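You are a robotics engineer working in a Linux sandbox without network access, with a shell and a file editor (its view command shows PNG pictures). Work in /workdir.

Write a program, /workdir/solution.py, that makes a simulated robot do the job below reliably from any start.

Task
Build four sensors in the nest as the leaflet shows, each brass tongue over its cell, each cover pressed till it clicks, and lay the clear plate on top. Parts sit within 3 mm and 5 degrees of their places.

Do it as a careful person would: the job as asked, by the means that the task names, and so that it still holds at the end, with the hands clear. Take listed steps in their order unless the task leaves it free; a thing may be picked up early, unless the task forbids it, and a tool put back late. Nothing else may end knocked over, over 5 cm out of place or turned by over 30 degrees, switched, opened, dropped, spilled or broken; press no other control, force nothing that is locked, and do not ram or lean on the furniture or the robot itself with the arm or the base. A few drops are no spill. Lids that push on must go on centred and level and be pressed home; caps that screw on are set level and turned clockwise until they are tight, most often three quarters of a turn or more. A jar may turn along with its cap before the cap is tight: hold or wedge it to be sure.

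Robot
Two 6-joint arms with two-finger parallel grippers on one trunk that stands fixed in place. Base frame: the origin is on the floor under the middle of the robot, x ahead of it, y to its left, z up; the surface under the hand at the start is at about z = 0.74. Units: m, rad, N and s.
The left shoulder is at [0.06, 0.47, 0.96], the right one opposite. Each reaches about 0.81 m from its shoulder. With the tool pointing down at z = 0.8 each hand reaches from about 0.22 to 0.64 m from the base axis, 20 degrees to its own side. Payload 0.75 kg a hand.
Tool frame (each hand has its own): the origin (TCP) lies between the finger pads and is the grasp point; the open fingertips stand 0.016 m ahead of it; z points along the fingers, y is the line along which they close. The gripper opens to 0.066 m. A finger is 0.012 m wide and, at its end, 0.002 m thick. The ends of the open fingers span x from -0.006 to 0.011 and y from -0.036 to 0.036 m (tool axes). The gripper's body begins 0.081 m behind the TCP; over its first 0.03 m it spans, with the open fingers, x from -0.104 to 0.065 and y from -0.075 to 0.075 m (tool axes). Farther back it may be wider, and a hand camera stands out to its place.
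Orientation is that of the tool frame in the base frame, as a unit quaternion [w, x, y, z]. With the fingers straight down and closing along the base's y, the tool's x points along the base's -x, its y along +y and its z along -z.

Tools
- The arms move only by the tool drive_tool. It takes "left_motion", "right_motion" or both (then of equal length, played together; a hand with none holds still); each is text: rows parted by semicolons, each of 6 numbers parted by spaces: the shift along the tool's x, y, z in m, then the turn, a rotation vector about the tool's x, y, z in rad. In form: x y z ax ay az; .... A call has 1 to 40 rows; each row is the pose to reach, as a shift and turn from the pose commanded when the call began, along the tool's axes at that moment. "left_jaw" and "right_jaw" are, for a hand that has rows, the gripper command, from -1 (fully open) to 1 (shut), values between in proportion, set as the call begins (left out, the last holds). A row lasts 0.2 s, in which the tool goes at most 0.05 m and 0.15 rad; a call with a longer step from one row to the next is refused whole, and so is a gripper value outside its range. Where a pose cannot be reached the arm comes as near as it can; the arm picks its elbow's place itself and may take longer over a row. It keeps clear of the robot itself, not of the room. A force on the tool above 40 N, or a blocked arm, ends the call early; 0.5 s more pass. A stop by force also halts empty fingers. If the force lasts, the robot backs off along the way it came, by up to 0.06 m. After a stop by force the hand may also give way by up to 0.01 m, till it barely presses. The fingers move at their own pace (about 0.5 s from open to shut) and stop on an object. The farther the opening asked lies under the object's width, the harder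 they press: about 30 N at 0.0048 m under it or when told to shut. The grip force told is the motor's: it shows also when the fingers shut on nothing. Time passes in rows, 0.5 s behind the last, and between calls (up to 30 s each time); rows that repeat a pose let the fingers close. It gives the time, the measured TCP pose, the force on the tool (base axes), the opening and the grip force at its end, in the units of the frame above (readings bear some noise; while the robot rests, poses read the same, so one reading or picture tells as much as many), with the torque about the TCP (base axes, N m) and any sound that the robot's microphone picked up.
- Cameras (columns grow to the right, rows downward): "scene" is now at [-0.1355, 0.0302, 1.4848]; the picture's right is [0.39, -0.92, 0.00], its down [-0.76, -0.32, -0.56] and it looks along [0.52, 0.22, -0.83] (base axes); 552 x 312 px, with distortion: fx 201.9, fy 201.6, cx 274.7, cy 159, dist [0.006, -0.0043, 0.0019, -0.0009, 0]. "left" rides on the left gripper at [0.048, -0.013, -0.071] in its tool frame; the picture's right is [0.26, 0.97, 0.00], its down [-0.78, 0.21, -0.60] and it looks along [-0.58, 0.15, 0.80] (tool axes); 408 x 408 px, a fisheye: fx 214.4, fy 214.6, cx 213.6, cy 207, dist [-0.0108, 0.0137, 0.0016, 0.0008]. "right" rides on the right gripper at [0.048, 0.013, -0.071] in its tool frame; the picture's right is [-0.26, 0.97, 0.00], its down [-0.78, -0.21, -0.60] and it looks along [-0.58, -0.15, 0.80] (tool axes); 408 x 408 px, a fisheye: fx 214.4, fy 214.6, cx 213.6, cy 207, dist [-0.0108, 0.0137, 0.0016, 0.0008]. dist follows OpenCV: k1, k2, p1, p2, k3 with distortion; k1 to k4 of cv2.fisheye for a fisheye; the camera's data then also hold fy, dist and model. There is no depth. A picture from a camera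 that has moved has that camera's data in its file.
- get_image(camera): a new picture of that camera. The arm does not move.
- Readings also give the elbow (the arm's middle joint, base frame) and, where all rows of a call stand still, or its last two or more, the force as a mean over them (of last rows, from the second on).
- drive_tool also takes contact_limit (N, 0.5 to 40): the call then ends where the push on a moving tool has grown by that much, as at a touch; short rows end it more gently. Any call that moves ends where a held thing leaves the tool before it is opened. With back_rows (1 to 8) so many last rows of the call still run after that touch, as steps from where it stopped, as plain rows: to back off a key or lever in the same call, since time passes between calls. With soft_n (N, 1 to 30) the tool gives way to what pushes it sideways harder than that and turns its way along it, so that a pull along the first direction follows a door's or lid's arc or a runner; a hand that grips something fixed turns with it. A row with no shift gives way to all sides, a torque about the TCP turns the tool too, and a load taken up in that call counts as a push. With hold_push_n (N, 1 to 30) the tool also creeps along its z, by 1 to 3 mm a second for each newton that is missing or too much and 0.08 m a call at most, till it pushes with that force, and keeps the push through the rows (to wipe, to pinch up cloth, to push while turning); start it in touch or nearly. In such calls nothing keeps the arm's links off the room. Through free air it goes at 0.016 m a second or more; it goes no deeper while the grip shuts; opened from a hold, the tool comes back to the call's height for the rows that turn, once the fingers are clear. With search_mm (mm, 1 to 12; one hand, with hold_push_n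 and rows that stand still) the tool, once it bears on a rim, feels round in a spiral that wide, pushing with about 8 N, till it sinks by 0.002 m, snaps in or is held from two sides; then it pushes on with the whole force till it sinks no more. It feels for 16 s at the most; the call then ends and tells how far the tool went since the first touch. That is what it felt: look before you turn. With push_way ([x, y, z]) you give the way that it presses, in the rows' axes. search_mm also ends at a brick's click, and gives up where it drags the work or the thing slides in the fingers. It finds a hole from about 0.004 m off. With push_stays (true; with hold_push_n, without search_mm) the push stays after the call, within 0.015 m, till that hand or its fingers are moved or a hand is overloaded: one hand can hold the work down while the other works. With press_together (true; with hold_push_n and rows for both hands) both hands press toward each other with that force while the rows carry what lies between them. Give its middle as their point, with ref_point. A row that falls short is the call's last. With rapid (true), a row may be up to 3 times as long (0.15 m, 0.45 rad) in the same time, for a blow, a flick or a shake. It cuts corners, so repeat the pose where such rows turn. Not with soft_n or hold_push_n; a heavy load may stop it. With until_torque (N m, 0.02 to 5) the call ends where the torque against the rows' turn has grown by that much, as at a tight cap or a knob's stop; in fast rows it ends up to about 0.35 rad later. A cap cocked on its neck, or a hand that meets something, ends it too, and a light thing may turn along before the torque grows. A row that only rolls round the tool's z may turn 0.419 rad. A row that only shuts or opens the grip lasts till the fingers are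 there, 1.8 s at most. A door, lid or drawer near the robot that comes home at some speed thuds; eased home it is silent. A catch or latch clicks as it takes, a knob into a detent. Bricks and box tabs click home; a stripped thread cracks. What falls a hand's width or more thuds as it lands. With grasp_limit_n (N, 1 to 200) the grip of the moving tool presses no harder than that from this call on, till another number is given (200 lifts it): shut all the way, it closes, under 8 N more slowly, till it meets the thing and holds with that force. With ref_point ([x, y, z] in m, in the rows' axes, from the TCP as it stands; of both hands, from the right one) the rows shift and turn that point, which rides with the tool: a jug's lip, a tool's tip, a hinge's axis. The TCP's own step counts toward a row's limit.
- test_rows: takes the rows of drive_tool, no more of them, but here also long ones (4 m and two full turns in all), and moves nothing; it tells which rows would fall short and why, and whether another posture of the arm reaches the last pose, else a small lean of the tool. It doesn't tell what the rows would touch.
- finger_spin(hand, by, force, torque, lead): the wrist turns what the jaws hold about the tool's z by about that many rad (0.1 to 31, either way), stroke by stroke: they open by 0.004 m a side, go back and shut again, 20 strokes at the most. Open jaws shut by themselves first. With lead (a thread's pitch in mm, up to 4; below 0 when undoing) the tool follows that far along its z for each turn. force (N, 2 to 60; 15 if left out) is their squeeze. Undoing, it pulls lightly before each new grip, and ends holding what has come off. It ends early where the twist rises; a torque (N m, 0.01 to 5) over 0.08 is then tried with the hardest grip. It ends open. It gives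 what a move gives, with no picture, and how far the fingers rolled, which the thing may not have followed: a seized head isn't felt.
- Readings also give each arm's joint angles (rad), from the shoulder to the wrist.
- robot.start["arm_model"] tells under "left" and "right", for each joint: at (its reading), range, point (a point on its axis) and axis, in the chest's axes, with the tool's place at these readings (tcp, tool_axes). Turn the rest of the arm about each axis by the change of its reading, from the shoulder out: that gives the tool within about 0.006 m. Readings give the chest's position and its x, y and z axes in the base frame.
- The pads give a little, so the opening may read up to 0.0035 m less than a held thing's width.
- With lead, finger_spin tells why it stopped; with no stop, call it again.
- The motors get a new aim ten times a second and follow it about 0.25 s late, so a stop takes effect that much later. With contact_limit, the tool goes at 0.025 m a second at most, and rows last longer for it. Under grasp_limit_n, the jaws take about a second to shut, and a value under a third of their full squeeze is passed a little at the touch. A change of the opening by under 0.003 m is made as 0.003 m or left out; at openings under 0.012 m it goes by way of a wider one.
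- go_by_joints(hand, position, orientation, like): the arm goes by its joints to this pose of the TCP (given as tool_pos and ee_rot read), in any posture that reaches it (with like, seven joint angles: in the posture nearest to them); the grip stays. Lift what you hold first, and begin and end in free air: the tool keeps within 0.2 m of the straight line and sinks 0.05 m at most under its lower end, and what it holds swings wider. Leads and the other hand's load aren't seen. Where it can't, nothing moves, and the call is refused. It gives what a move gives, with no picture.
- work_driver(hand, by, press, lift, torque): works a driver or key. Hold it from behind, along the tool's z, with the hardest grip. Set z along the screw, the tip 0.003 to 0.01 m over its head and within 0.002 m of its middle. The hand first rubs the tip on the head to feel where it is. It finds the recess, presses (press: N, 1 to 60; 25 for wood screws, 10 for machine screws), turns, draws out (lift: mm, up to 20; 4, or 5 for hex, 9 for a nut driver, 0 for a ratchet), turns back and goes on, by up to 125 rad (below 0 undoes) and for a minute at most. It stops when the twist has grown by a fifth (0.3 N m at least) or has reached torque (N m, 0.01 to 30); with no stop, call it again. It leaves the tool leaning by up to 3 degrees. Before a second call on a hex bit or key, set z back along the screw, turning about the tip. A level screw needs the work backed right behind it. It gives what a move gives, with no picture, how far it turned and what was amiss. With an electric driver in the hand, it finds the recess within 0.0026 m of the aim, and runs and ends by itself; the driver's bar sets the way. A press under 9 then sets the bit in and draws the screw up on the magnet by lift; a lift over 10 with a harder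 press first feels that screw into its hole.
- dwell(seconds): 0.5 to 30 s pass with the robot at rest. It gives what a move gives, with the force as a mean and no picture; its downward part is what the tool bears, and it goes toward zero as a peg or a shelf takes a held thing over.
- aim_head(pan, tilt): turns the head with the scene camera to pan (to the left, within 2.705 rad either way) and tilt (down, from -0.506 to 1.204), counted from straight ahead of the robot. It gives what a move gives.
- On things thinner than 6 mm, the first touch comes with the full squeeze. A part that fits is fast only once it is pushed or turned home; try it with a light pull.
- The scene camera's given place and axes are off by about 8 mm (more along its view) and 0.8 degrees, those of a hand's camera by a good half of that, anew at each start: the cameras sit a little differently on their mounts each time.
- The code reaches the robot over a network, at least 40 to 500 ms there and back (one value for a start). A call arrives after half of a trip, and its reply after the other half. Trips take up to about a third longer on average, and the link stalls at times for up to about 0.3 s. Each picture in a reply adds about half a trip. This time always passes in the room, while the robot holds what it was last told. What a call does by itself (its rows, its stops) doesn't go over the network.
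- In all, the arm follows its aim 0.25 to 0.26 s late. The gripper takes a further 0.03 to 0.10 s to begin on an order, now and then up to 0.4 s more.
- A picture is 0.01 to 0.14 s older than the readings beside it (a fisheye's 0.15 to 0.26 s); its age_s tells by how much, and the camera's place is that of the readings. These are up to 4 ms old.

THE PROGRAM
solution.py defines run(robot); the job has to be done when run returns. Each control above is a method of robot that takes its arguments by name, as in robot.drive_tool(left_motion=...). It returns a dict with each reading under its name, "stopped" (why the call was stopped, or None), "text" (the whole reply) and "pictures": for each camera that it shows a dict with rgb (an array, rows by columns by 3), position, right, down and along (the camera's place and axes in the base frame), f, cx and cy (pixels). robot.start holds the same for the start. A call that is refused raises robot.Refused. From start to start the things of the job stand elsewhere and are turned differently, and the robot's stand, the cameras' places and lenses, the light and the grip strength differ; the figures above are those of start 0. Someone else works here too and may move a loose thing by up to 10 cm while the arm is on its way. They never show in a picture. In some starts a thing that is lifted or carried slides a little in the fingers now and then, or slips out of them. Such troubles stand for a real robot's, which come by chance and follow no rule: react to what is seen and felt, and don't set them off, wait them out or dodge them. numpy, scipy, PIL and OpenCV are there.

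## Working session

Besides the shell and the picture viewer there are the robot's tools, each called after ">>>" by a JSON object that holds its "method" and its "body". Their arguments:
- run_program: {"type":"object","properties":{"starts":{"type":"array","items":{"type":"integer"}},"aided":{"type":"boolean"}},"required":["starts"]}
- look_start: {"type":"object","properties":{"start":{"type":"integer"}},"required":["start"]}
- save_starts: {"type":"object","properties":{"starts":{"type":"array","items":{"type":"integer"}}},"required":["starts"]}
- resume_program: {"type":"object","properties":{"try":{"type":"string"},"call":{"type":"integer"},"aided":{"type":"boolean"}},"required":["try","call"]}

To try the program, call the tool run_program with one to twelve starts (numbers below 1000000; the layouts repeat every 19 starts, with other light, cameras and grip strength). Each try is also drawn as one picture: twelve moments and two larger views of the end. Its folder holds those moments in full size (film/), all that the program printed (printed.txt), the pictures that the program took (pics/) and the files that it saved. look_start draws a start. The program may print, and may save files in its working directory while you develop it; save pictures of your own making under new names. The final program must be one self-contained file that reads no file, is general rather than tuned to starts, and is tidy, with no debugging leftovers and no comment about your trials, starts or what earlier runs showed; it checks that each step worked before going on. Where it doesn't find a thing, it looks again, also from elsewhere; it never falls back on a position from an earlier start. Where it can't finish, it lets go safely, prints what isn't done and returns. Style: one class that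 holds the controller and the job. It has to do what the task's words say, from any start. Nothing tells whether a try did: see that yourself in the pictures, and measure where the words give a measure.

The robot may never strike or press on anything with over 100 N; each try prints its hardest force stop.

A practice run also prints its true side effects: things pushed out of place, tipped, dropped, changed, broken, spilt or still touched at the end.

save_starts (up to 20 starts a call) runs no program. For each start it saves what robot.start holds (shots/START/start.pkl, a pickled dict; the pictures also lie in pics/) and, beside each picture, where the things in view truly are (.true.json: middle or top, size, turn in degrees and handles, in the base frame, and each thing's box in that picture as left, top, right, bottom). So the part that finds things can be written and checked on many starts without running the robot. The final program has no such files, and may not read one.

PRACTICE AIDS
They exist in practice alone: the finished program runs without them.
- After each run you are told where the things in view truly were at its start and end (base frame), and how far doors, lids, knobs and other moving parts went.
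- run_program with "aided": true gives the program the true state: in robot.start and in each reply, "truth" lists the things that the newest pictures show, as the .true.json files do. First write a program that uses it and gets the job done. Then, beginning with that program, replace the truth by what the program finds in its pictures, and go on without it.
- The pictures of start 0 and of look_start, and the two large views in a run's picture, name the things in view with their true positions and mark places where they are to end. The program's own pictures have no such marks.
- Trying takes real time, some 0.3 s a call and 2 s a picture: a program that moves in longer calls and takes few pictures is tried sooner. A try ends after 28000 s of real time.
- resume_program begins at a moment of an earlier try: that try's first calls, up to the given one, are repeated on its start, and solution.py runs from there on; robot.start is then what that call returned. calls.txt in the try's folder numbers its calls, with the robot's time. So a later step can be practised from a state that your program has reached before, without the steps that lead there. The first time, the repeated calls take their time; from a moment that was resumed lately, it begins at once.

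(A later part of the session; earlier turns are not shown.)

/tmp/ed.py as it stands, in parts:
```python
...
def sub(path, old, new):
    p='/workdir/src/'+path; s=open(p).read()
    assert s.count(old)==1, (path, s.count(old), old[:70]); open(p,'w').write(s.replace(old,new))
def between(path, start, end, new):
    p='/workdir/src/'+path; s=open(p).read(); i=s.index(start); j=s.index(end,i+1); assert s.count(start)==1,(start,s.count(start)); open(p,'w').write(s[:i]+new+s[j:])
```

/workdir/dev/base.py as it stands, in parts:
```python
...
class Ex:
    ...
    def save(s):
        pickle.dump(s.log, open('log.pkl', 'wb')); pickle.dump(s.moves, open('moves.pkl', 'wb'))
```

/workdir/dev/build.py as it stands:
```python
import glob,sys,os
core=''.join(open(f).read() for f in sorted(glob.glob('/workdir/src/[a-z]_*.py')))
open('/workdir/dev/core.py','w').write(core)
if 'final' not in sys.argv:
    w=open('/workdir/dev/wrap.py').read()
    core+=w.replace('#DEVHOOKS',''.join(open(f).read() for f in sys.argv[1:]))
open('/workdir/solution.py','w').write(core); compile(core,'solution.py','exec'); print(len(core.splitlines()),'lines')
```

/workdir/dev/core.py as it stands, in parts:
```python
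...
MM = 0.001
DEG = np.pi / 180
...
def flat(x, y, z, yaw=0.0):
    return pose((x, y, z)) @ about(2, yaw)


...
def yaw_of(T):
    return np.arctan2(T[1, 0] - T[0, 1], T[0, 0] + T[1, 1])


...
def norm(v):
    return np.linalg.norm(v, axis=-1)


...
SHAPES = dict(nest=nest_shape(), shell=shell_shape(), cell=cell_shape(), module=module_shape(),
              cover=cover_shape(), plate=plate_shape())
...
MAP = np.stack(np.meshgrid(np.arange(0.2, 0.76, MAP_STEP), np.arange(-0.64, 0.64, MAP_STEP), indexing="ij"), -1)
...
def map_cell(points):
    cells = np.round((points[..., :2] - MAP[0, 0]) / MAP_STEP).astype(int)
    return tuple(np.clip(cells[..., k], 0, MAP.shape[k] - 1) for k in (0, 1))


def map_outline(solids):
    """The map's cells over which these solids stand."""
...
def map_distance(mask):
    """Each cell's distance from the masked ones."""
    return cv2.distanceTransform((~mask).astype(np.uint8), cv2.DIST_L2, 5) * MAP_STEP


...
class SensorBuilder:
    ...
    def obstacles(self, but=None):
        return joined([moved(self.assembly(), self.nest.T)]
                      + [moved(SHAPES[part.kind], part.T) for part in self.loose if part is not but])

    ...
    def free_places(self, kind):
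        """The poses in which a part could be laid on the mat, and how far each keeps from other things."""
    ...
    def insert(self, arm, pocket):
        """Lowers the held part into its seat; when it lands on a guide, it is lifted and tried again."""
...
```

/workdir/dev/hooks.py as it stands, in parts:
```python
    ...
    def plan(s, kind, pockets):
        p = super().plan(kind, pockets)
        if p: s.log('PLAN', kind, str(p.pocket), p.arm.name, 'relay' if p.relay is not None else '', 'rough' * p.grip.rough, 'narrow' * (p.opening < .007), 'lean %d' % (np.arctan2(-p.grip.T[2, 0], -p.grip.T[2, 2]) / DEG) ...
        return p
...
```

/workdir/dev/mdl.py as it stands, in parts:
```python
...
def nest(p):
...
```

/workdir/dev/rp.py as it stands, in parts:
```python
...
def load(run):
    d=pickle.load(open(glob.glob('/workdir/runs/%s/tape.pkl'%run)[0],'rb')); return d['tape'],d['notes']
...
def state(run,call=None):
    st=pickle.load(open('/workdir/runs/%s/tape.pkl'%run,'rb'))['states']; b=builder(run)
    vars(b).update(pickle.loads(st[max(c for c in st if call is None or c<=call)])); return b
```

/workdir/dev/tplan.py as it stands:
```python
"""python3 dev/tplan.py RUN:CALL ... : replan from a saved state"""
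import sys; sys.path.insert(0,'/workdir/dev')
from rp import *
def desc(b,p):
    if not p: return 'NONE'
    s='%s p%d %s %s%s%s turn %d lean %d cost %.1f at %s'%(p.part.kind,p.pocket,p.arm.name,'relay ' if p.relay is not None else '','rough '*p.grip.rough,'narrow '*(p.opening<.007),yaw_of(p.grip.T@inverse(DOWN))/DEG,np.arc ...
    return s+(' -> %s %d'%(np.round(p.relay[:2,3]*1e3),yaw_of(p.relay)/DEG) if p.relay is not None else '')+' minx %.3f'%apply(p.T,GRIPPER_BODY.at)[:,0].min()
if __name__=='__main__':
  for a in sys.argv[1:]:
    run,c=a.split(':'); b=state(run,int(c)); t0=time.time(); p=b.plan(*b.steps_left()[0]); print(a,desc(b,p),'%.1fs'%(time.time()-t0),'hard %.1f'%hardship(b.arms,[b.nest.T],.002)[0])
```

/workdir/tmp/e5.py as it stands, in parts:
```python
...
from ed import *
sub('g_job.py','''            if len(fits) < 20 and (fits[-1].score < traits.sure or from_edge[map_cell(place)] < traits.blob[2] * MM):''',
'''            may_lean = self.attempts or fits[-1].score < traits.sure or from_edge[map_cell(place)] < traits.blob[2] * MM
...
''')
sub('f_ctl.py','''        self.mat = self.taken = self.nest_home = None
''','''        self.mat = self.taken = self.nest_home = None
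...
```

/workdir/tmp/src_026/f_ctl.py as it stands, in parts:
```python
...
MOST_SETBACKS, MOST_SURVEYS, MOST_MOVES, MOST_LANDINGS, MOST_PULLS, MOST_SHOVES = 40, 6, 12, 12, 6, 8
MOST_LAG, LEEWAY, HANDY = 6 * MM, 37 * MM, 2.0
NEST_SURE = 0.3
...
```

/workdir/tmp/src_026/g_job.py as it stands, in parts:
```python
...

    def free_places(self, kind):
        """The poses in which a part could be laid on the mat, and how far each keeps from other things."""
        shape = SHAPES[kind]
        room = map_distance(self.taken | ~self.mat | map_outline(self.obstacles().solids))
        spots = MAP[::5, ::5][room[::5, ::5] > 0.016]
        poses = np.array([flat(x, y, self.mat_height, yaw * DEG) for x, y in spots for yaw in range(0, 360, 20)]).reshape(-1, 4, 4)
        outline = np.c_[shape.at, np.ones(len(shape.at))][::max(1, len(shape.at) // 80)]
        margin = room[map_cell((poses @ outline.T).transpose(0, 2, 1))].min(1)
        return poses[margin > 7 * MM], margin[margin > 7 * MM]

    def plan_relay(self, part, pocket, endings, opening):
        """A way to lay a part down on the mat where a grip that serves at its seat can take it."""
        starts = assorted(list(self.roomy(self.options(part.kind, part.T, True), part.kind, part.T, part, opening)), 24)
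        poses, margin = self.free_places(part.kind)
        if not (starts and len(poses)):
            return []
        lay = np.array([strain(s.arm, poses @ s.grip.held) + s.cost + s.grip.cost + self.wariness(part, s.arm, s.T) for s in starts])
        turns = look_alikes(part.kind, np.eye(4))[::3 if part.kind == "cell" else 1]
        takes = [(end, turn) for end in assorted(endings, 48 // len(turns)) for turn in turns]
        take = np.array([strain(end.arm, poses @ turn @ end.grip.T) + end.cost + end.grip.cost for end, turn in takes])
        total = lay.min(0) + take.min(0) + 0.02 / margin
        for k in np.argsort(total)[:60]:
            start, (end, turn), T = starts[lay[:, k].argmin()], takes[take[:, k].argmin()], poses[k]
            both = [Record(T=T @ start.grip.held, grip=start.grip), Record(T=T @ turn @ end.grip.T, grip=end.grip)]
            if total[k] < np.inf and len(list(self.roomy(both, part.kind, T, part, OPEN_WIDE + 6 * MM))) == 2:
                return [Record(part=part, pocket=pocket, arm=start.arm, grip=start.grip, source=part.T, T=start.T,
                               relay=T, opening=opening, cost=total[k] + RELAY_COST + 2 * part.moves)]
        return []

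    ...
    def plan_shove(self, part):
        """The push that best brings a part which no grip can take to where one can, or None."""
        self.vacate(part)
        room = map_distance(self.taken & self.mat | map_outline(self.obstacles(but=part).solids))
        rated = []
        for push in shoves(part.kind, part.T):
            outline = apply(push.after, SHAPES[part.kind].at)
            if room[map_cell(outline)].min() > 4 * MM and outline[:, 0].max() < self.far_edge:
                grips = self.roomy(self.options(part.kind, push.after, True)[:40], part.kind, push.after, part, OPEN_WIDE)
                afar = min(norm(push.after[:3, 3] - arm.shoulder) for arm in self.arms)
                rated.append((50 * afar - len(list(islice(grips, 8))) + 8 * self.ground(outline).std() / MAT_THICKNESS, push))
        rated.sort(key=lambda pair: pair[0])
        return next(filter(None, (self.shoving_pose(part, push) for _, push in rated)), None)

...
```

```bash
cd /workdir; cat src/a_geom.py; cat src/c_vis.py
```

```text
"""Builds four sensors in the nest as the leaflet shows and lays the clear plate on top.

The arms' readings are several degrees off, so all fine work is done by sight: outline models of
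the parts are fitted to the hand cameras' pictures, and a held part is steered relative to the seat
that shows in the same picture. Poses are 4 x 4 matrices; units are m, rad, N and s.
"""
from contextlib import suppress
from functools import lru_cache
from itertools import islice, product
from types import SimpleNamespace as Record

import cv2
import numpy as np
from scipy.optimize import least_squares
from scipy.spatial.transform import Rotation

MM = 0.001
DEG = np.pi / 180
UP = np.array([0.0, 0.0, 1.0])


# ---------------------------------------------------------------- poses

def pose(place=(0, 0, 0), turn=(0, 0, 0)):
    """The pose with this place and this rotation vector or matrix."""
    T = np.eye(4)
    T[:3, :3] = turn if np.ndim(turn) == 2 else cv2.Rodrigues(np.array(turn, float))[0]
    T[:3, 3] = place
    return T


def about(axis, angle):
    """A turn about the x, y or z axis (0, 1, 2)."""
    T, a, b = np.eye(4), (axis + 1) % 3, (axis + 2) % 3
    T[a, a] = T[b, b] = np.cos(angle)
    T[b, a] = np.sin(angle)
    T[a, b] = -T[b, a]
    return T


def flat(x, y, z, yaw=0.0):
    return pose((x, y, z)) @ about(2, yaw)


def raised(T, height):
    return pose(UP * height) @ T


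def inverse(T):
    return pose(-T[:3, 3] @ T[:3, :3], T[:3, :3].T)


def apply(T, points):
    return np.asarray(points) @ T[:3, :3].T + T[:3, 3]


def change(start, end):
    """The shift and rotation vector that lead from one pose to another, in the first one's axes."""
    T = inverse(start) @ end
    return np.r_[T[:3, 3], Rotation.from_matrix(T[:3, :3]).as_rotvec()]


def changed(T, step):
    return T @ pose(step[:3], step[3:])


def yaw_of(T):
    return np.arctan2(T[1, 0] - T[0, 1], T[0, 0] + T[1, 1])


def slope_of(T):
    return np.arccos(np.clip(T[2, 2], -1, 1))


def levelled(T):
    return flat(*T[:3, 3], yaw_of(T))


def nearest_half_turn(T, like):
    """Of the two poses of a thing that looks the same turned by half, the one more like another."""
    return T if T[:3, 0] @ like[:3, 0] > 0 else T @ about(2, np.pi)


def norm(v):
    return np.linalg.norm(v, axis=-1)


def unit(v):
    return v / np.maximum(norm(v), 1e-12)[..., None]


# ---------------------------------------------------------------- the arms' kinematics

UPPER_ARM = np.array([0.05955, 0.0, 0.3])
FOREARM = 0.3
HAND = 0.1997
FLANGE = about(1, np.pi / 2)
DOWN = about(1, np.pi)
WRIST_REACH = 0.600
JOINT_LOW = np.array([-2.9, -1.7, 0.3, -2.0, 0.3, -2.97])
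JOINT_HIGH = np.array([2.9, 1.15, 2.9, 2.0, 2.12, 2.97])


def tool_pose(arm, q):
    T = pose(arm.shoulder) @ about(2, arm.side * q[0]) @ about(1, q[1]) @ pose(UPPER_ARM)
    T = T @ about(1, q[2] - np.pi / 2) @ pose((FOREARM, 0, 0))
    T = T @ about(0, arm.side * q[3]) @ about(1, q[4]) @ about(0, arm.side * q[5])
    return T @ pose((HAND, 0, 0)) @ FLANGE


def joints_for(arm, T):
    """Joint angles (elbow up) for one tool pose or a stack of them; beyond reach the elbow is straight."""
    wrist = T[..., :3, 3] - HAND * T[..., :3, 2] - arm.shoulder
    d, upper = norm(wrist), norm(UPPER_ARM)
    heading = np.arctan2(wrist[..., 1], wrist[..., 0])
    rise = np.arcsin(wrist[..., 2] / d)
    first = rise + np.arccos(np.clip((upper ** 2 + d ** 2 - FOREARM ** 2) / (2 * upper * d), -1, 1))
    second = rise - np.arccos(np.clip((FOREARM ** 2 + d ** 2 - upper ** 2) / (2 * FOREARM * d), -1, 1))
    lift = np.arctan2(UPPER_ARM[2], UPPER_ARM[0]) - first
    along = np.stack([np.cos(heading) * np.cos(second), np.sin(heading) * np.cos(second), np.sin(second)], -1)
    across = np.stack([-np.sin(heading), np.cos(heading), 0 * heading], -1)
    M = np.stack([along, across, np.cross(along, across)], -2) @ T[..., :3, :3] @ FLANGE[:3, :3].T
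    return np.stack([arm.side * heading, lift, np.pi / 2 - second - lift,
                     arm.side * np.arctan2(M[..., 1, 0], -M[..., 2, 0]), np.arccos(np.clip(M[..., 0, 0], -1, 1)),
                     arm.side * np.arctan2(M[..., 0, 1], M[..., 0, 2])], -1)


def stretch(arm, T):
    """The distance from the shoulder to the wrist."""
    return norm(T[..., :3, 3] - HAND * T[..., :3, 2] - arm.shoulder)


def reachable(arm, T, spare=0.0):
    q = joints_for(arm, T) - arm.offset
    bend = q[..., 2] - np.arctan2(UPPER_ARM[0], UPPER_ARM[2])
    span = (norm(UPPER_ARM) + FOREARM) * np.cos(bend / 2)
    within = ((q > JOINT_LOW + 10 * spare) & (q < JOINT_HIGH - 10 * spare)).all(-1)
    return within & (np.maximum(span, stretch(arm, T)) < WRIST_REACH - spare)


def jacobian(arm, q, point):
    """How each joint shifts a point of the tool (rows 0 to 2) and turns it (rows 3 to 5), in base axes."""
    T = tool_pose(arm, q) @ pose(point)
    J = np.array([change(T, tool_pose(arm, q + step) @ pose(point)) for step in np.eye(6) * 1e-5]).T * 1e5
    return np.vstack([T[:3, :3] @ J[:3], T[:3, :3] @ J[3:]])


# ---------------------------------------------------------------- fitting shapes to pictures
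# A view is a hand camera's picture with the camera's pose T, the picture's colour gradients and a
# mask (free) of the pixels that the gripper itself doesn't cover.

CONTRAST = np.array([[1 / 3, 1 / 3, 1 / 3], [1.5, -1.5, 0], [0.75, 0.75, -1.5]], np.float32)


def make_view(picture):
    view = Record(rgb=picture["rgb"], focal=np.array([picture["f"], picture["fy"]]),
                  centre=np.array([picture["cx"], picture["cy"]]), bend=np.array(picture["dist"]), T=np.eye(4))
    smooth = cv2.GaussianBlur(view.rgb.astype(np.float32), (0, 0), 0.6)
    view.slopes = [cv2.Sobel(smooth, cv2.CV_32F, 1 - k, k, scale=1 / 8) for k in (0, 1)]
    rows, columns = np.indices(view.rgb.shape[:2])
    view.lit = np.hypot(columns - view.centre[0], rows - view.centre[1]) < 1.11 * view.focal[0]
    view.free, view.blurred, view.colours = view.lit, {}, colour_classes(view.rgb)
    return view


def to_pixels(view, points):
    """Where points given in the camera's axes show in its fisheye picture."""
    radius = np.maximum(norm(points[..., :2]), 1e-12)
    angle = np.arctan2(radius, points[..., 2])
    scale = angle * np.polyval([*view.bend[::-1], 1], angle ** 2) / radius
    return points[..., :2] * scale[..., None] * view.focal + view.centre


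def project(view, points):
    return to_pixels(view, apply(inverse(view.T), points))


def on_plane(view, pixels, z):
    """Where the rays through these pixels meet the level plane at height z."""
    way = (np.asarray(pixels, float) - view.centre) / view.focal
    angle = bent = norm(way)
    for _ in range(8):
        angle = bent / np.polyval([*view.bend[::-1], 1], np.minimum(angle, 1.2) ** 2)
    rays = np.concatenate([unit(way) * np.sin(angle)[..., None], np.cos(angle)[..., None]], -1) @ view.T[:3, :3].T
    return view.T[:3, 3] + rays * ((z - view.T[2, 3]) / np.minimum(rays[..., 2:], -0.02))


def sample(image, pixels, how=cv2.INTER_LINEAR):
    pixels = np.asarray(pixels, np.float32)
    grid = pixels.reshape(-1, pixels.shape[-2], 2)
    return cv2.remap(image, grid, None, how).reshape(pixels.shape[:-1] + image.shape[2:])


def is_free(view, pixels):
    return sample(view.free.astype(np.uint8), pixels, cv2.INTER_NEAREST) > 0


def silhouette(view, solids, margin):
    """The mask of the pixels that these solids cover, widened by some pixels."""
    mask = np.zeros(view.free.shape, np.uint8)
    for solid in solids:
        points = apply(inverse(view.T), solid.corners)
        hull = cv2.convexHull((points[:, :2] / np.maximum(points[:, 2:], 2 * MM)).astype(np.float32))[:, 0]
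        rays = unit(ring(hull, 1.0))
        outline = rays[:, None] + (np.roll(rays, -1, 0) - rays)[:, None] * np.linspace(0, 1, 12)[:, None]
        cv2.fillPoly(mask, [np.round(to_pixels(view, outline.reshape(-1, 3))).astype(np.int32)], 1)
    return cv2.dilate(mask, cv2.getStructuringElement(cv2.MORPH_ELLIPSE, (2 * margin + 1,) * 2)) > 0


def hidden(points, eye, solids):
    """Which points the solids hide from the eye."""
    covered = np.zeros(len(points), bool)
    distance, way = norm(eye - points), unit(eye - points)
    for solid in solids:
        middle = solid.corners.mean(0)
        near = np.flatnonzero(way @ unit(eye - middle) > np.sqrt(max(
            1 - (norm(solid.corners - middle).max() / norm(eye - middle)) ** 2, 0)) - 1e-4)
        height = points[near] @ solid.planes[:, :3].T + solid.planes[:, 3] + 0.05 * MM
        rate = way[near] @ solid.planes[:, :3].T
        meets = -height / np.where(np.abs(rate) < 1e-9, 1e-9, rate)
        enters = np.where(rate < 0, meets, 0).max(1, initial=0)
        leaves = np.minimum(np.where(rate >= 0, meets, 9).min(1), distance[near])
        covered[near] |= leaves - enters > 0.4 * MM
    return covered


def edges_in_view(view, shape, T, others=()):
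    """The indices and weights of the shape's edge points that should show."""
    eye = apply(inverse(T), view.T[:3, 3])
    first, second = (((eye - shape.at) * face).sum(1) > 0 for face in (shape.face, shape.other))
    weight = np.where(first != second, shape.rim, (first & second) * shape.crease)
    i = np.flatnonzero(weight > 0)
    i = i[is_free(view, project(view, apply(T, shape.at[i])))]
    i = i[~hidden(shape.at[i], eye, shape.solids)]
    i = i[~hidden(apply(T, shape.at[i]), view.T[:3, 3], others)]
    return i, weight[i]


def edge_pixels(view, shape, T, i):
    """Each edge point's pixel, outward normal there, length in pixels, and how its pixel moves with it."""
    seen = inverse(view.T) @ T
    points = apply(seen, shape.at[i])
    pixels = to_pixels(view, points)
    rate = (to_pixels(view, points[:, None] + 1e-5 * seen[:3, :3].T) - pixels[:, None]) * 1e5
    along, outward = (np.einsum("ni,nij->nj", way[i], rate) for way in (shape.way, shape.out))
    normal = unit(along)[:, ::-1] * (-1, 1)
    normal *= np.where((normal * outward).sum(1) < 0, -1, 1)[:, None]
    return pixels, normal, norm(along) * shape.length[i], rate


def edge_strength(slopes, pixels, normal, tint, how):
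    """How strong an edge across the normal each pixel shows, and how well it runs the right way."""
    right, down = (sample(slope, pixels, how) for slope in slopes)
    across = right * normal[..., :1] + down * normal[..., 1:]
    size, askew = norm(across @ CONTRAST.T), norm((down * normal[..., :1] - right * normal[..., 1:]) @ CONTRAST.T)
    strength = np.where(tint.any(-1), np.maximum((across * tint).sum(-1), 0), size)
    return strength, size ** 2 / (size ** 2 + 2 * askew ** 2 + 1e-6)


def match_edges(view, shape, T, i, reach):
    """How far along its normal each point finds its edge, how clear that is, and how the pose moves it."""
    pixels, normal, length, rate = edge_pixels(view, shape, T, i)
    steps = np.arange(-reach - 0.5, reach + 0.75, 0.5)
    strength, aligned = edge_strength(view.slopes, pixels[:, None] + steps[:, None] * normal[:, None],
                                      normal[:, None], shape.tint[i, None], cv2.INTER_CUBIC)
    before, here, after = strength[:, :-2], strength[:, 1:-1], strength[:, 2:]
    clear = here / (here + 6) * aligned[:, 1:-1] * (here >= before) * (here > after) * (here > 1.5)
    best = np.arange(len(i)), (clear * np.exp(-(steps[1:-1] / reach) ** 2)).argmax(1)
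    curve = np.minimum(before[best] - 2 * here[best] + after[best], -1e-6)
    offset = steps[best[1] + 1] + 0.25 * np.clip((before[best] - after[best]) / curve, -1, 1)
    pull = np.einsum("nij,nj->ni", rate, normal)
    return offset, clear[best], np.minimum(length, 4) / 3, np.c_[pull, np.cross(shape.at[i], pull)]


def spread(shift, lift, tilt, yaw):
    """The covariance of a pose with these deviations along and about its level and upright axes."""
    return np.diag(np.array([shift, shift, lift, tilt, tilt, yaw]) ** 2)


def fit(views, shape, T, cov, reaches=(4, 3, 2, 2), expected=None, others=(), slack=0.0):
    """Refines the pose T, expected with covariance cov; each camera may be off by slack."""
    expected, prior, size = T if expected is None else expected, np.linalg.inv(cov), 6 + 3 * len(views)
    for turn, reach in enumerate(reaches):
        if turn in (0, 2):
            shown = [edges_in_view(view, shape, T, others) for view in views]
            if sum(len(i) for i, _ in shown) < 8:
                return Record(T=T, cov=cov, score=0.0, amount=0.0)
            shifts = np.zeros(size - 6)
        rows = []
        for k, (view, (i, weight)) in enumerate(zip(views, shown)):
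            if len(i):
                own = slice(3 * k, 3 * k + 3)
                offset, clear, share, rate = match_edges(view, shape, T @ pose(shifts[own]), i, reach)
                extra = np.zeros((len(i), size - 6))
                extra[:, own] = rate[:, :3]
                rows.append(np.c_[offset, clear, share * weight, rate, extra])
        offset, clear, weight, *_ = (table := np.vstack(rows)).T
        J, step = table[:, 3:], np.zeros(size)
        hold = np.eye(size) / max(slack, 1e-7) ** 2
        hold[:6, :6] = prior
        for k in range(5):
            trust = weight * clear / (1 + ((offset - J @ step) / max(0.5, reach / (1.5 + k))) ** 2) ** 2
            trust = trust / max(0.5, reach / 4) ** 2
            system = J.T @ (J * trust[:, None]) + hold
            step = np.linalg.solve(system, J.T @ (trust * offset) - hold @ np.r_[change(expected, T), shifts])
        T, shifts = changed(T, step[:6]), shifts + step[6:]
    score = (weight * clear * np.exp(-(offset - J @ step) ** 2 / 0.8)).sum() / weight.sum()
    return Record(T=T, cov=np.linalg.inv(system)[:6, :6], score=score, amount=weight.sum())


def grid(*axes):
    """All combinations of (half range, step) along some axes."""
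    ticks = [np.arange(-round(half / step), round(half / step) + 1) * step for half, step in axes]
    return np.stack(np.meshgrid(*ticks), -1).reshape(-1, len(axes))


def sweep(view, shape, T, shifts, blur, others=()):
    """The edge strength under the shape's outline for each of these shifts (in base axes) of its pose."""
    i, weight = edges_in_view(view, shape, T, others)
    if len(i) < 8:
        return np.zeros(len(shifts))
    if blur not in view.blurred:
        view.blurred[blur] = [cv2.GaussianBlur(s * view.free[..., None], (0, 0), blur) * (1 + blur) for s in view.slopes]
    _, normal, length, _ = edge_pixels(view, shape, T, i)
    total = np.cumsum(weight * np.minimum(length, 4))
    pick = np.searchsorted(total, (np.arange(100) + 0.5) / 100 * total[-1])
    pixels = project(view, apply(T, shape.at[i[pick]]) + shifts[:, None])
    strength, aligned = edge_strength(view.blurred[blur], pixels, normal[pick], shape.tint[i[pick]], cv2.INTER_LINEAR)
    return (strength / (strength + 10) * aligned).mean(1)


def search(view, shape, poses, shifts, blur=1.5, keep=3, others=()):
    """The few best, clearly different, among all these poses with all these shifts."""
    scores = np.array([sweep(view, shape, T, shifts, blur, others) for T in poses])
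    marks, found, outlines = shape.at[::max(1, len(shape.at) // 12)], [], []
    for k in np.argsort(-scores.ravel())[:200]:
        T = pose(shifts[k % len(shifts)]) @ poses[k // len(shifts)]
        outline = project(view, apply(T, marks))
        if all(norm(outline - other).mean() > 2.5 * blur for other in outlines):
            found.append(T)
            outlines.append(outline)
            if len(found) == keep:
                break
    return found


def best_of(fits):
    return max(fits, key=lambda result: result.score, default=Record(score=0.0, amount=0.0))
```

```bash
cd /workdir; grep -a -E "PLAN|MISHAP|RESURVEY|NESTAT" runs/026_start67/log.txt | tail -12; cat > dev/tplate.py <<'EOF'
"""plate planning over all finished runs: state at the first plate step"""
import sys; sys.path.insert(0,'/workdir/dev')
from rp import *
from tplan import desc
import os
for d in sorted(glob.glob('/workdir/runs/0*')):
    run=os.path.basename(d)
    if not any(run.startswith(p) for p in sys.argv[1:]): continue
    try: st=pickle.load(open(d+'/tape.pkl','rb'))['states']
    except Exception as e: continue
    for c in sorted(st):
        v=pickle.loads(st[c])
        if all('cover' in s for s in v['sensors']): break
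    else: continue
    b=state(run,c)
    if not hasattr(b,'posts') or b.posts is None: b.posts=np.zeros(MAP.shape[:2],bool)
    b.attempts=getattr(b,'attempts',[]) if isinstance(getattr(b,'attempts',[]),list) else []
    if not any(p.kind=='plate' for p in b.loose): continue
    t0=time.time(); p=b.plan('plate',[0])
    print(run,'L%d'%(int(run.split('start')[1])%19),c,'nest',np.round(b.nest.T[:2,3]*1e3),int(yaw_of(b.nest.T)/DEG),desc(b,p),'%.1fs'%(time.time()-t0),flush=True)
EOF
python3 dev/build.py dev/hooks.py; python3 dev/tplate.py 023 024 025 026
```

```text
 629 PLAN module 3 right    lean 5 cost 0.4 [386.8   5.8 747.4] slope 0
 671 PLAN module 2 right relay   lean 15 cost 5.4 [ 629.8 -230.8  747.1] slope 1
 690 PLAN module 2 right    lean -9 cost 0.2 [ 419.4 -309.8  747.8] slope 0
 721 PLAN cover 3 right    lean -4 cost 0.2 [ 564.3 -324.4  746.3] slope 0
 757 PLAN cover 1 right    lean -9 cost 0.3 [ 563.5 -434.0  745.5] slope 1
 796 PLAN cover 2 right    lean -9 cost 0.4 [ 633.9 -434.6  745.6] slope 1
 836 RESURVEY
 867 RESURVEY
 897 RESURVEY
 927 RESURVEY
 957 RESURVEY
 987 RESURVEY
1988 lines
023_start19 L0 700 nest [459.  30.] 90 plate p0 left  turn -14 lean 14 cost 0.1 at [566. 301. 760.] minx 0.485 1.5s
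023_start22 L3 729 nest [458.  36.] 89 plate p0 left  turn -14 lean 9 cost 0.1 at [570. 307. 755.] minx 0.488 1.6s
023_start23 L4 846 nest [466.  30.] -89 plate p0 left  turn 165 lean 14 cost 0.2 at [577. 300. 755.] minx 0.493 1.5s
023_start25 L6 839 nest [493.  61.] 98 plate p0 left  turn -30 lean 19 cost 0.2 at [617. 312. 759.] minx 0.507 1.3s
023_start26 L7 749 nest [446.  29.] -166 plate p0 left  turn 0 lean 9 cost 0.1 at [582. 311. 755.] minx 0.512 1.7s
023_start28 L9 628 nest [398. -88.] -2 plate p0 left  turn 150 lean 24 cost 0.7 at [546. 232. 756.] minx 0.487 2.2s
023_start31 L12 655 nest [450.  71.] -88 plate p0 left  turn -45 lean 9 cost 0.0 at [569. 326. 755.] minx 0.505 1.8s
023_start32 L13 590 nest [ 455. -124.] 90 plate p0 left  turn 14 lean 39 cost 2.1 at [566. 148. 753.] minx 0.471 1.9s
023_start35 L16 662 nest [457. -54.] -88 plate p0 left  turn 180 lean 29 cost 0.8 at [559. 216. 759.] minx 0.489 1.7s
024_start39 L1 820 nest [482.   8.] 176 plate p0 left  turn 0 lean 24 cost 0.5 at [588. 334. 755.] minx 0.518 1.2s
024_start43 L5 734 nest [455.   5.] 92 plate p0 left  turn -14 lean 19 cost 0.3 at [551. 279. 758.] minx 0.469 1.4s
024_start49 L11 774 nest [446.  14.] 176 plate p0 left  turn 0 lean 14 cost 0.2 at [572. 300. 760.] minx 0.500 1.6s
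024_start52 L14 706 nest [464. -68.] 89 plate p0 left  turn 14 lean 29 cost 1.0 at [577. 202. 756.] minx 0.487 1.6s
024_start55 L17 801 nest [463.  39.] 89 plate p0 left  turn -14 lean 9 cost 0.1 at [574. 309. 757.] minx 0.491 1.6s
025_start42 L4 844 nest [464.  29.] 89 plate p0 left  turn -14 lean 14 cost 0.2 at [576. 300. 757.] minx 0.490 1.4s
025_start45 L7 871 nest [448.  29.] 13 plate p0 left  turn 180 lean 14 cost 0.1 at [582. 311. 755.] minx 0.512 1.8s
025_start50 L12 1108 nest [453.  70.] 90 plate p0 left  turn 135 lean 9 cost 0.0 at [569. 326. 755.] minx 0.503 1.9s
025_start51 L13 810 nest [ 454. -123.] 90 plate p0 left  turn 14 lean 39 cost 2.5 at [565. 150. 762.] minx 0.459 1.8s
026_start58 L1 829 nest [479.   5.] -4 plate p0 left  turn 180 lean 19 cost 0.4 at [587. 331. 756.] minx 0.519 1.2s
026_start61 L4 741 nest [466.  28.] 89 plate p0 left  turn -14 lean 14 cost 0.2 at [577. 300. 757.] minx 0.490 1.4s
026_start65 L8 738 nest [479.  -9.] -88 plate p0 left  turn 180 lean 24 cost 0.6 at [616. 258. 757.] minx 0.550 1.1s
026_start66 L9 710 nest [399. -89.] -2 plate p0 left  turn 150 lean 24 cost 0.7 at [547. 231. 754.] minx 0.487 2.2s
026_start67 L10 836 nest [ 517. -118.] -90 NONE 3.0s
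026_start69 L12 684 nest [450.  71.] -88 plate p0 left  turn -45 lean 9 cost 0.0 at [568. 326. 753.] minx 0.504 2.0s
026_start73 L16 723 nest [458. -55.] -89 plate p0 left  turn 180 lean 29 cost 0.8 at [561. 216. 760.] minx 0.490 1.7s
```

```bash
cd /workdir; cat > dev/tmap.py <<'EOF'
import sys; sys.path.insert(0,'/workdir/dev')
from rp import *
run,c=sys.argv[1].split(':'); b=state(run,int(c))
im=np.zeros(MAP.shape[:2]+(3,),np.uint8); im[b.mat]=(0,110,110); im[b.taken&b.mat]=(200,200,0); im[b.posts]=(255,0,255); im[map_outline(b.obstacles().solids)]=(255,80,80)
for a,col in zip(b.arms,((0,255,0),(80,160,255))):
    d=norm(MAP-a.shoulder[:2])
    for r in (.68,.72): im[np.abs(d-r)<.001]=col
if len(sys.argv)>2:
    P,m=b.free_places(sys.argv[2]); im[map_cell(P[:,:3,3])]=(255,255,255)
Image.fromarray(cv2.resize(im[::-1,::-1],None,fx=2,fy=2,interpolation=cv2.INTER_NEAREST)).save('/workdir/tmp/m.png')
EOF
python3 dev/tmap.py 026_start67:836 plate; ls runs/026_start67 runs/026_start67/film | head -30
```

```text
runs/026_start67:
calls.txt
film
film.png
log.txt
pics
printed.txt
solution.py
tape.pkl

runs/026_start67/film:
00_0s.png
01_61s.png
02_111s.png
03_220s.png
04_337s.png
05_524s.png
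06_725s.png
07_994s.png
08_1229s.png
09_1513s.png
10_1769s.png
11_2085s.png
```

View /workdir/tmp/m.png

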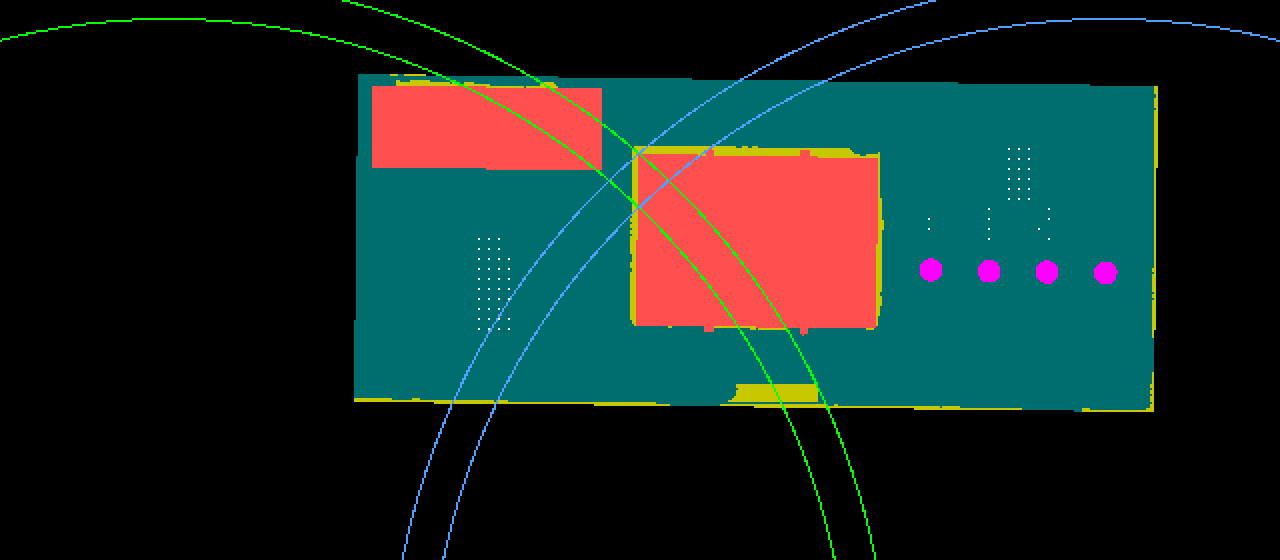

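```bash
cd /workdir; grep -a -l -E "PLAN plate.*relay" runs/*/log.txt; cat dev/ed.py; cat dev/resume.py; cat dev/wrap.py
```

```text
import sys
def sub(path, old, new):
    p='/workdir/src/'+path; s=open(p).read()
    assert s.count(old)==1, (path, s.count(old), old[:70]); open(p,'w').write(s.replace(old,new))
def between(path, start, end, new):
    p='/workdir/src/'+path; s=open(p).read(); i=s.index(start); j=s.index(end,i+1); assert s.count(start)==1,(start,s.count(start)); open(p,'w').write(s[:i]+new+s[j:])
"""python3 dev/resume.py RUN [CALL]  -> lists checkpoints or writes dev/x_resume.py"""
import sys,pickle,base64,zlib
sys.path.insert(0,'/workdir/dev')
st=pickle.load(open('/workdir/runs/%s/tape.pkl'%sys.argv[1],'rb'))['states']
if len(sys.argv)<3:
    for c,s in st.items(): d=pickle.loads(s); print(c,sum(len(x) for x in d['sensors']),end=' | ')
else:
    blob=base64.b64encode(zlib.compress(st[int(sys.argv[2])])).decode()
    open('/workdir/dev/x_resume.py','w').write('''    def __init__(s, robot):
        import base64, zlib
        s.robot, s.reading = robot, robot.start; vars(s).update(_pk.loads(zlib.decompress(base64.b64decode("%s")))); s.recent = []
        _note(s, 'calib', arms={a.name: dict(offset=a.offset.copy(), mount=a.mount, seen_mount=a.seen_mount) for a in s.arms}, nest=s.nest.T, rms=0)
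    def get_bearings(s): return []
    def take_stock(s, views): pass
'''%blob)

# ---- development logger
import pickle as _pk, time as _time, traceback as _tb
_PLAIN = ('clock', 'chest position', 'chest axes', 'head pan, tilt')
class _Tape:
    def __init__(s, robot): s.r = robot; s.start = robot.start; s.Refused = robot.Refused; s.tape = [('start', {}, s.slim(robot.start))]; s.notes = []; s.states = {}; s.truth = robot.start.get('truth')
    def slim(s, d): return {k: ({c: {**{a: b for a, b in p.items() if a != 'rgb'}, 'png': cv2.imencode('.png', p['rgb'])[1]} for c, p in v.items() if c != 'scene'} if k == 'pictures' and v else v) for k, v in d.items()}
    def __getattr__(s, name):
        def call(**kw):
            out = getattr(s.r, name)(**kw); s.tape.append((name, kw, s.slim(out)))
            for line in out['text'].splitlines():
                if line.split(':')[0] not in _PLAIN and not line.startswith(('left', 'right', 'truth', 'stops so far')): open('log.txt', 'a').write('%4d TEXT %s\n' % (len(s.tape) - 1, line[:200])) if name != 'get_image' else 0
            return out
        return call
def _note(b, kind, **kw): b.robot.notes.append(dict(kind=kind, call=len(b.robot.tape) - 1, **kw))
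class _Dev(SensorBuilder):
    def follow(s, arm, path, *a, **kw):
        q0 = s.joints(arm); out = super().follow(arm, path, *a, **kw)
        _note(s, 'move', arm=arm.name, q0=q0, goal=path[-1], before=path[-2] if len(path) > 1 else q0, cmd=joints_for(arm, arm.command) + arm.offset, q=s.joints(arm), held=arm.held and arm.held.kind, offset=arm.offset.copy(), n=len(path), ok=out)
        return out
    def look(s, arm):
        v = super().look(arm); v.call = len(s.robot.tape) - 1
        _note(s, 'look', arm=arm.name, q=v.q, gap=v.gap, T=v.T); return v
    def calibrate_mount(s, arm, views):
        m = arm.mount; r = super().calibrate_mount(arm, views); s.log('mount', arm.name, 'score %.2f' % r, change(np.eye(4), arm.mount @ inverse(m)) * 1e3); return r
    def calibrate_joints(s, sightings):
        r = super().calibrate_joints(sightings)
        s.log('calib rms %.2f' % r, [sum(v.arm is a for v, _, _ in sightings) for a in s.arms], 'nest', s.nest.T[:3, 3] * 1e3, yaw_of(s.nest.T) / DEG)
        _note(s, 'calib', arms={a.name: dict(offset=a.offset.copy(), mount=a.mount, seen_mount=a.seen_mount) for a in s.arms}, nest=s.nest.T, rms=r); return r
#DEVHOOKS
def run(robot):
    np.set_printoptions(suppress=True, linewidth=200); t = _Tape(robot); t0 = _time.time()
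    try: _Dev(t).run()
    except Exception: print(_tb.format_exc()[-700:])
    print('real %.0f s cpu %.0f' % (_time.time() - t0, _time.process_time()))
    _pk.dump(dict(tape=t.tape, notes=t.notes, states=t.states), open('tape.pkl', 'wb'))
```

```bash
cd /workdir; cat > tmp/e1.py <<'EOF'
import sys; sys.path.insert(0,'/workdir/dev')
from ed import *
between('g_job.py','    def free_places(self, kind):','    def plan_relay(','''    def elbow_room(self, but=None):
        """Each map cell's distance from the nearest thing on the mat or behind it."""
        things = self.taken & (map_distance(~self.mat) > 6 * MM) | map_outline(self.obstacles(but).solids)
        return map_distance(things | (MAP[..., 0] > self.far_edge))

    def free_places(self, kind):
        """The poses in which a part could be laid on the mat, and how far each keeps from other things and the edge."""
        room, inside, outline = self.elbow_room(), map_distance(~self.mat), SHAPES[kind].at
        spots = MAP[::5, ::5][np.minimum(room, inside)[::5, ::5] > 0.016]
        poses = np.array([flat(x, y, self.mat_height, yaw * DEG) for x, y in spots for yaw in range(0, 360, 20)]).reshape(-1, 4, 4)
        outline = outline[::max(1, len(outline) // 80)]
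        margin = np.min([field[map_cell(points @ poses[:, :3, :3].transpose(0, 2, 1) + poses[:, None, :3, 3])].min(1)
                         for field, points in ((room, outline), (inside, outline.clip(-FOOTING, FOOTING)))], 0)
        return poses[margin > 7 * MM], margin[margin > 7 * MM]

''')
sub('g_job.py','''        room = map_distance(self.taken & self.mat | map_outline(self.obstacles(but=part).solids))
        rated = []''','''        room, rated = self.elbow_room(but=part), []''')
sub('g_job.py','''if room[map_cell(outline)].min() > 4 * MM and outline[:, 0].max() < self.far_edge:''','''if room[map_cell(outline)].min() > 4 * MM:''')
sub('f_ctl.py','MOST_LAG, LEEWAY, HANDY = 6 * MM, 37 * MM, 2.0','MOST_LAG, LEEWAY, FOOTING, HANDY = 6 * MM, 37 * MM, 40 * MM, 2.0')
EOF
python3 tmp/e1.py; python3 dev/build.py dev/hooks.py; python3 dev/tplan.py 026_start67:836; python3 dev/tmap.py 026_start67:836 plate
```

```text
1992 lines
026_start67:836 plate p0 left relay  turn 29 lean 24 cost 6.3 at [630. 152. 755.] -> [430.  70.] -160 minx 0.511 2.5s hard 0.9
```

View /workdir/tmp/m.png

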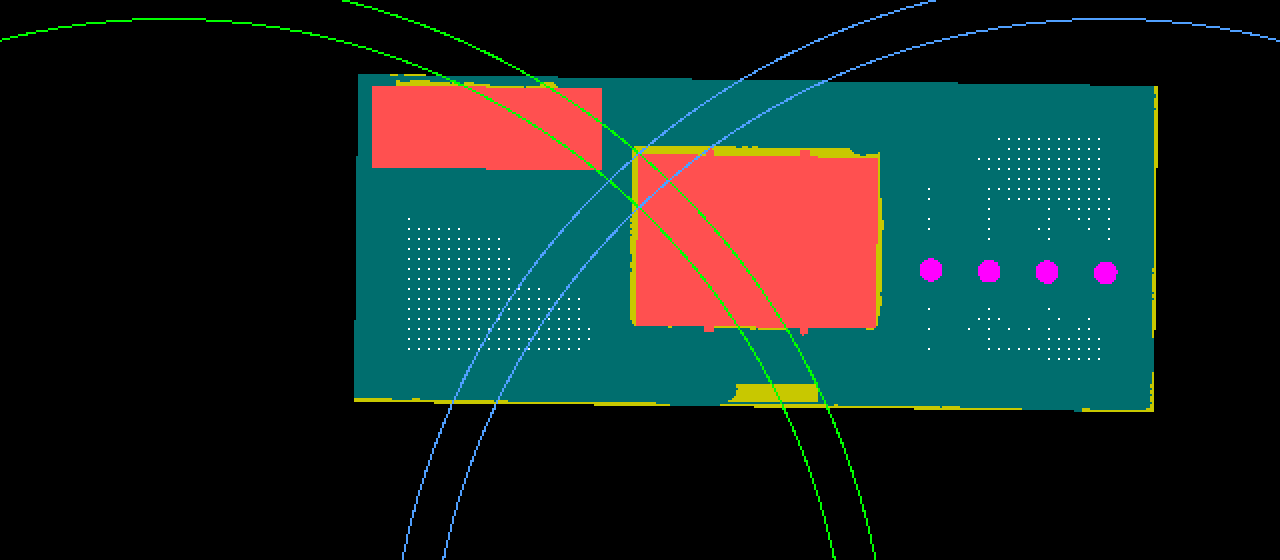

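```bash
cd /workdir; sed -n 833,839p runs/026_start67/calls.txt | cut -c1-100; python3 dev/resume.py 026_start67 836; python3 dev/build.py dev/hooks.py dev/x_resume.py
```

```text
833 1619.1 s drive_tool
834 1620.5 s drive_tool
835 1621.9 s drive_tool
836 1623.7 s drive_tool
837 1627.1 s drive_tool
838 1633.7 s drive_tool
839 1637.3 s drive_tool
1998 lines
```

>>> {"method": "resume_program", "body": {"try": "026_start67", "call": 836, "aided": true}}

```text
start 67: the program ran to its end; ended at 1765 s after 56 calls; force stops 0; side effects: none; picture: runs/027_start67/film.png
truly, at the start (base frame, m): sensor nest middle [0.515, -0.11, 0.779], turned -90.0 degrees; sensor shell middle [0.41, 0.094, 0.763], turned -94.0 degrees; button cell middle [0.49, -0.285, 0.761], turned -90.0 degrees; radio module middle [0.39, 0.016, 0.755], turned -134.0 degrees; sensor shell middle [0.41, 0.205, 0.763], turned -91.0 degrees; button cell middle [0.49, -0.343, 0.761], turned -90.0 degrees; radio module middle [0.368, -0.056, 0.755], turned -60.0 degrees; sensor shell middle [0.515, 0.096, 0.763], turned -88.0 degrees; button cell middle [0.49, -0.401, 0.761], turned -90.0 degrees; sensor shell middle [0.513, 0.226, 0.763], turned 33.0 degrees; button cell middle [0.49, -0.459, 0.761], turned -90.0 degrees; radio module middle [0.413, -0.486, 0.755], turned -136.0 degrees; weight plate middle [0.625, 0.16, 0.776], turned -90.0 degrees; snap cover middle [0.565, -0.315, 0.757], turned -90.0 degrees; snap cover middle [0.565, -0.425, 0.757], turned -90.0 degrees; snap cover middle [0.38, -0.399, 0.757], turned -162.0 degrees
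truly, at the end (base frame, m): sensor nest middle [0.515, -0.111, 0.779], turned -90.0 degrees; sensor shell middle [0.461, -0.158, 0.777], turned 90.0 degrees; sensor shell middle [0.568, -0.158, 0.777], turned -90.0 degrees; sensor shell middle [0.462, -0.063, 0.777], turned 90.0 degrees; sensor shell middle [0.568, -0.064, 0.777], turned -90.0 degrees; weight plate middle [0.515, -0.111, 0.803], turned -90.0 degrees; snap cover middle [0.481, -0.158, 0.779], turned -90.0 degrees; snap cover middle [0.547, -0.158, 0.779], turned 90.0 degrees; snap cover middle [0.547, -0.064, 0.779], turned 89.0 degrees; snap cover middle [0.482, -0.064, 0.779], turned -90.0 degrees
Four sensors are built and the plate lies on top.
real 53 s cpu 8
```

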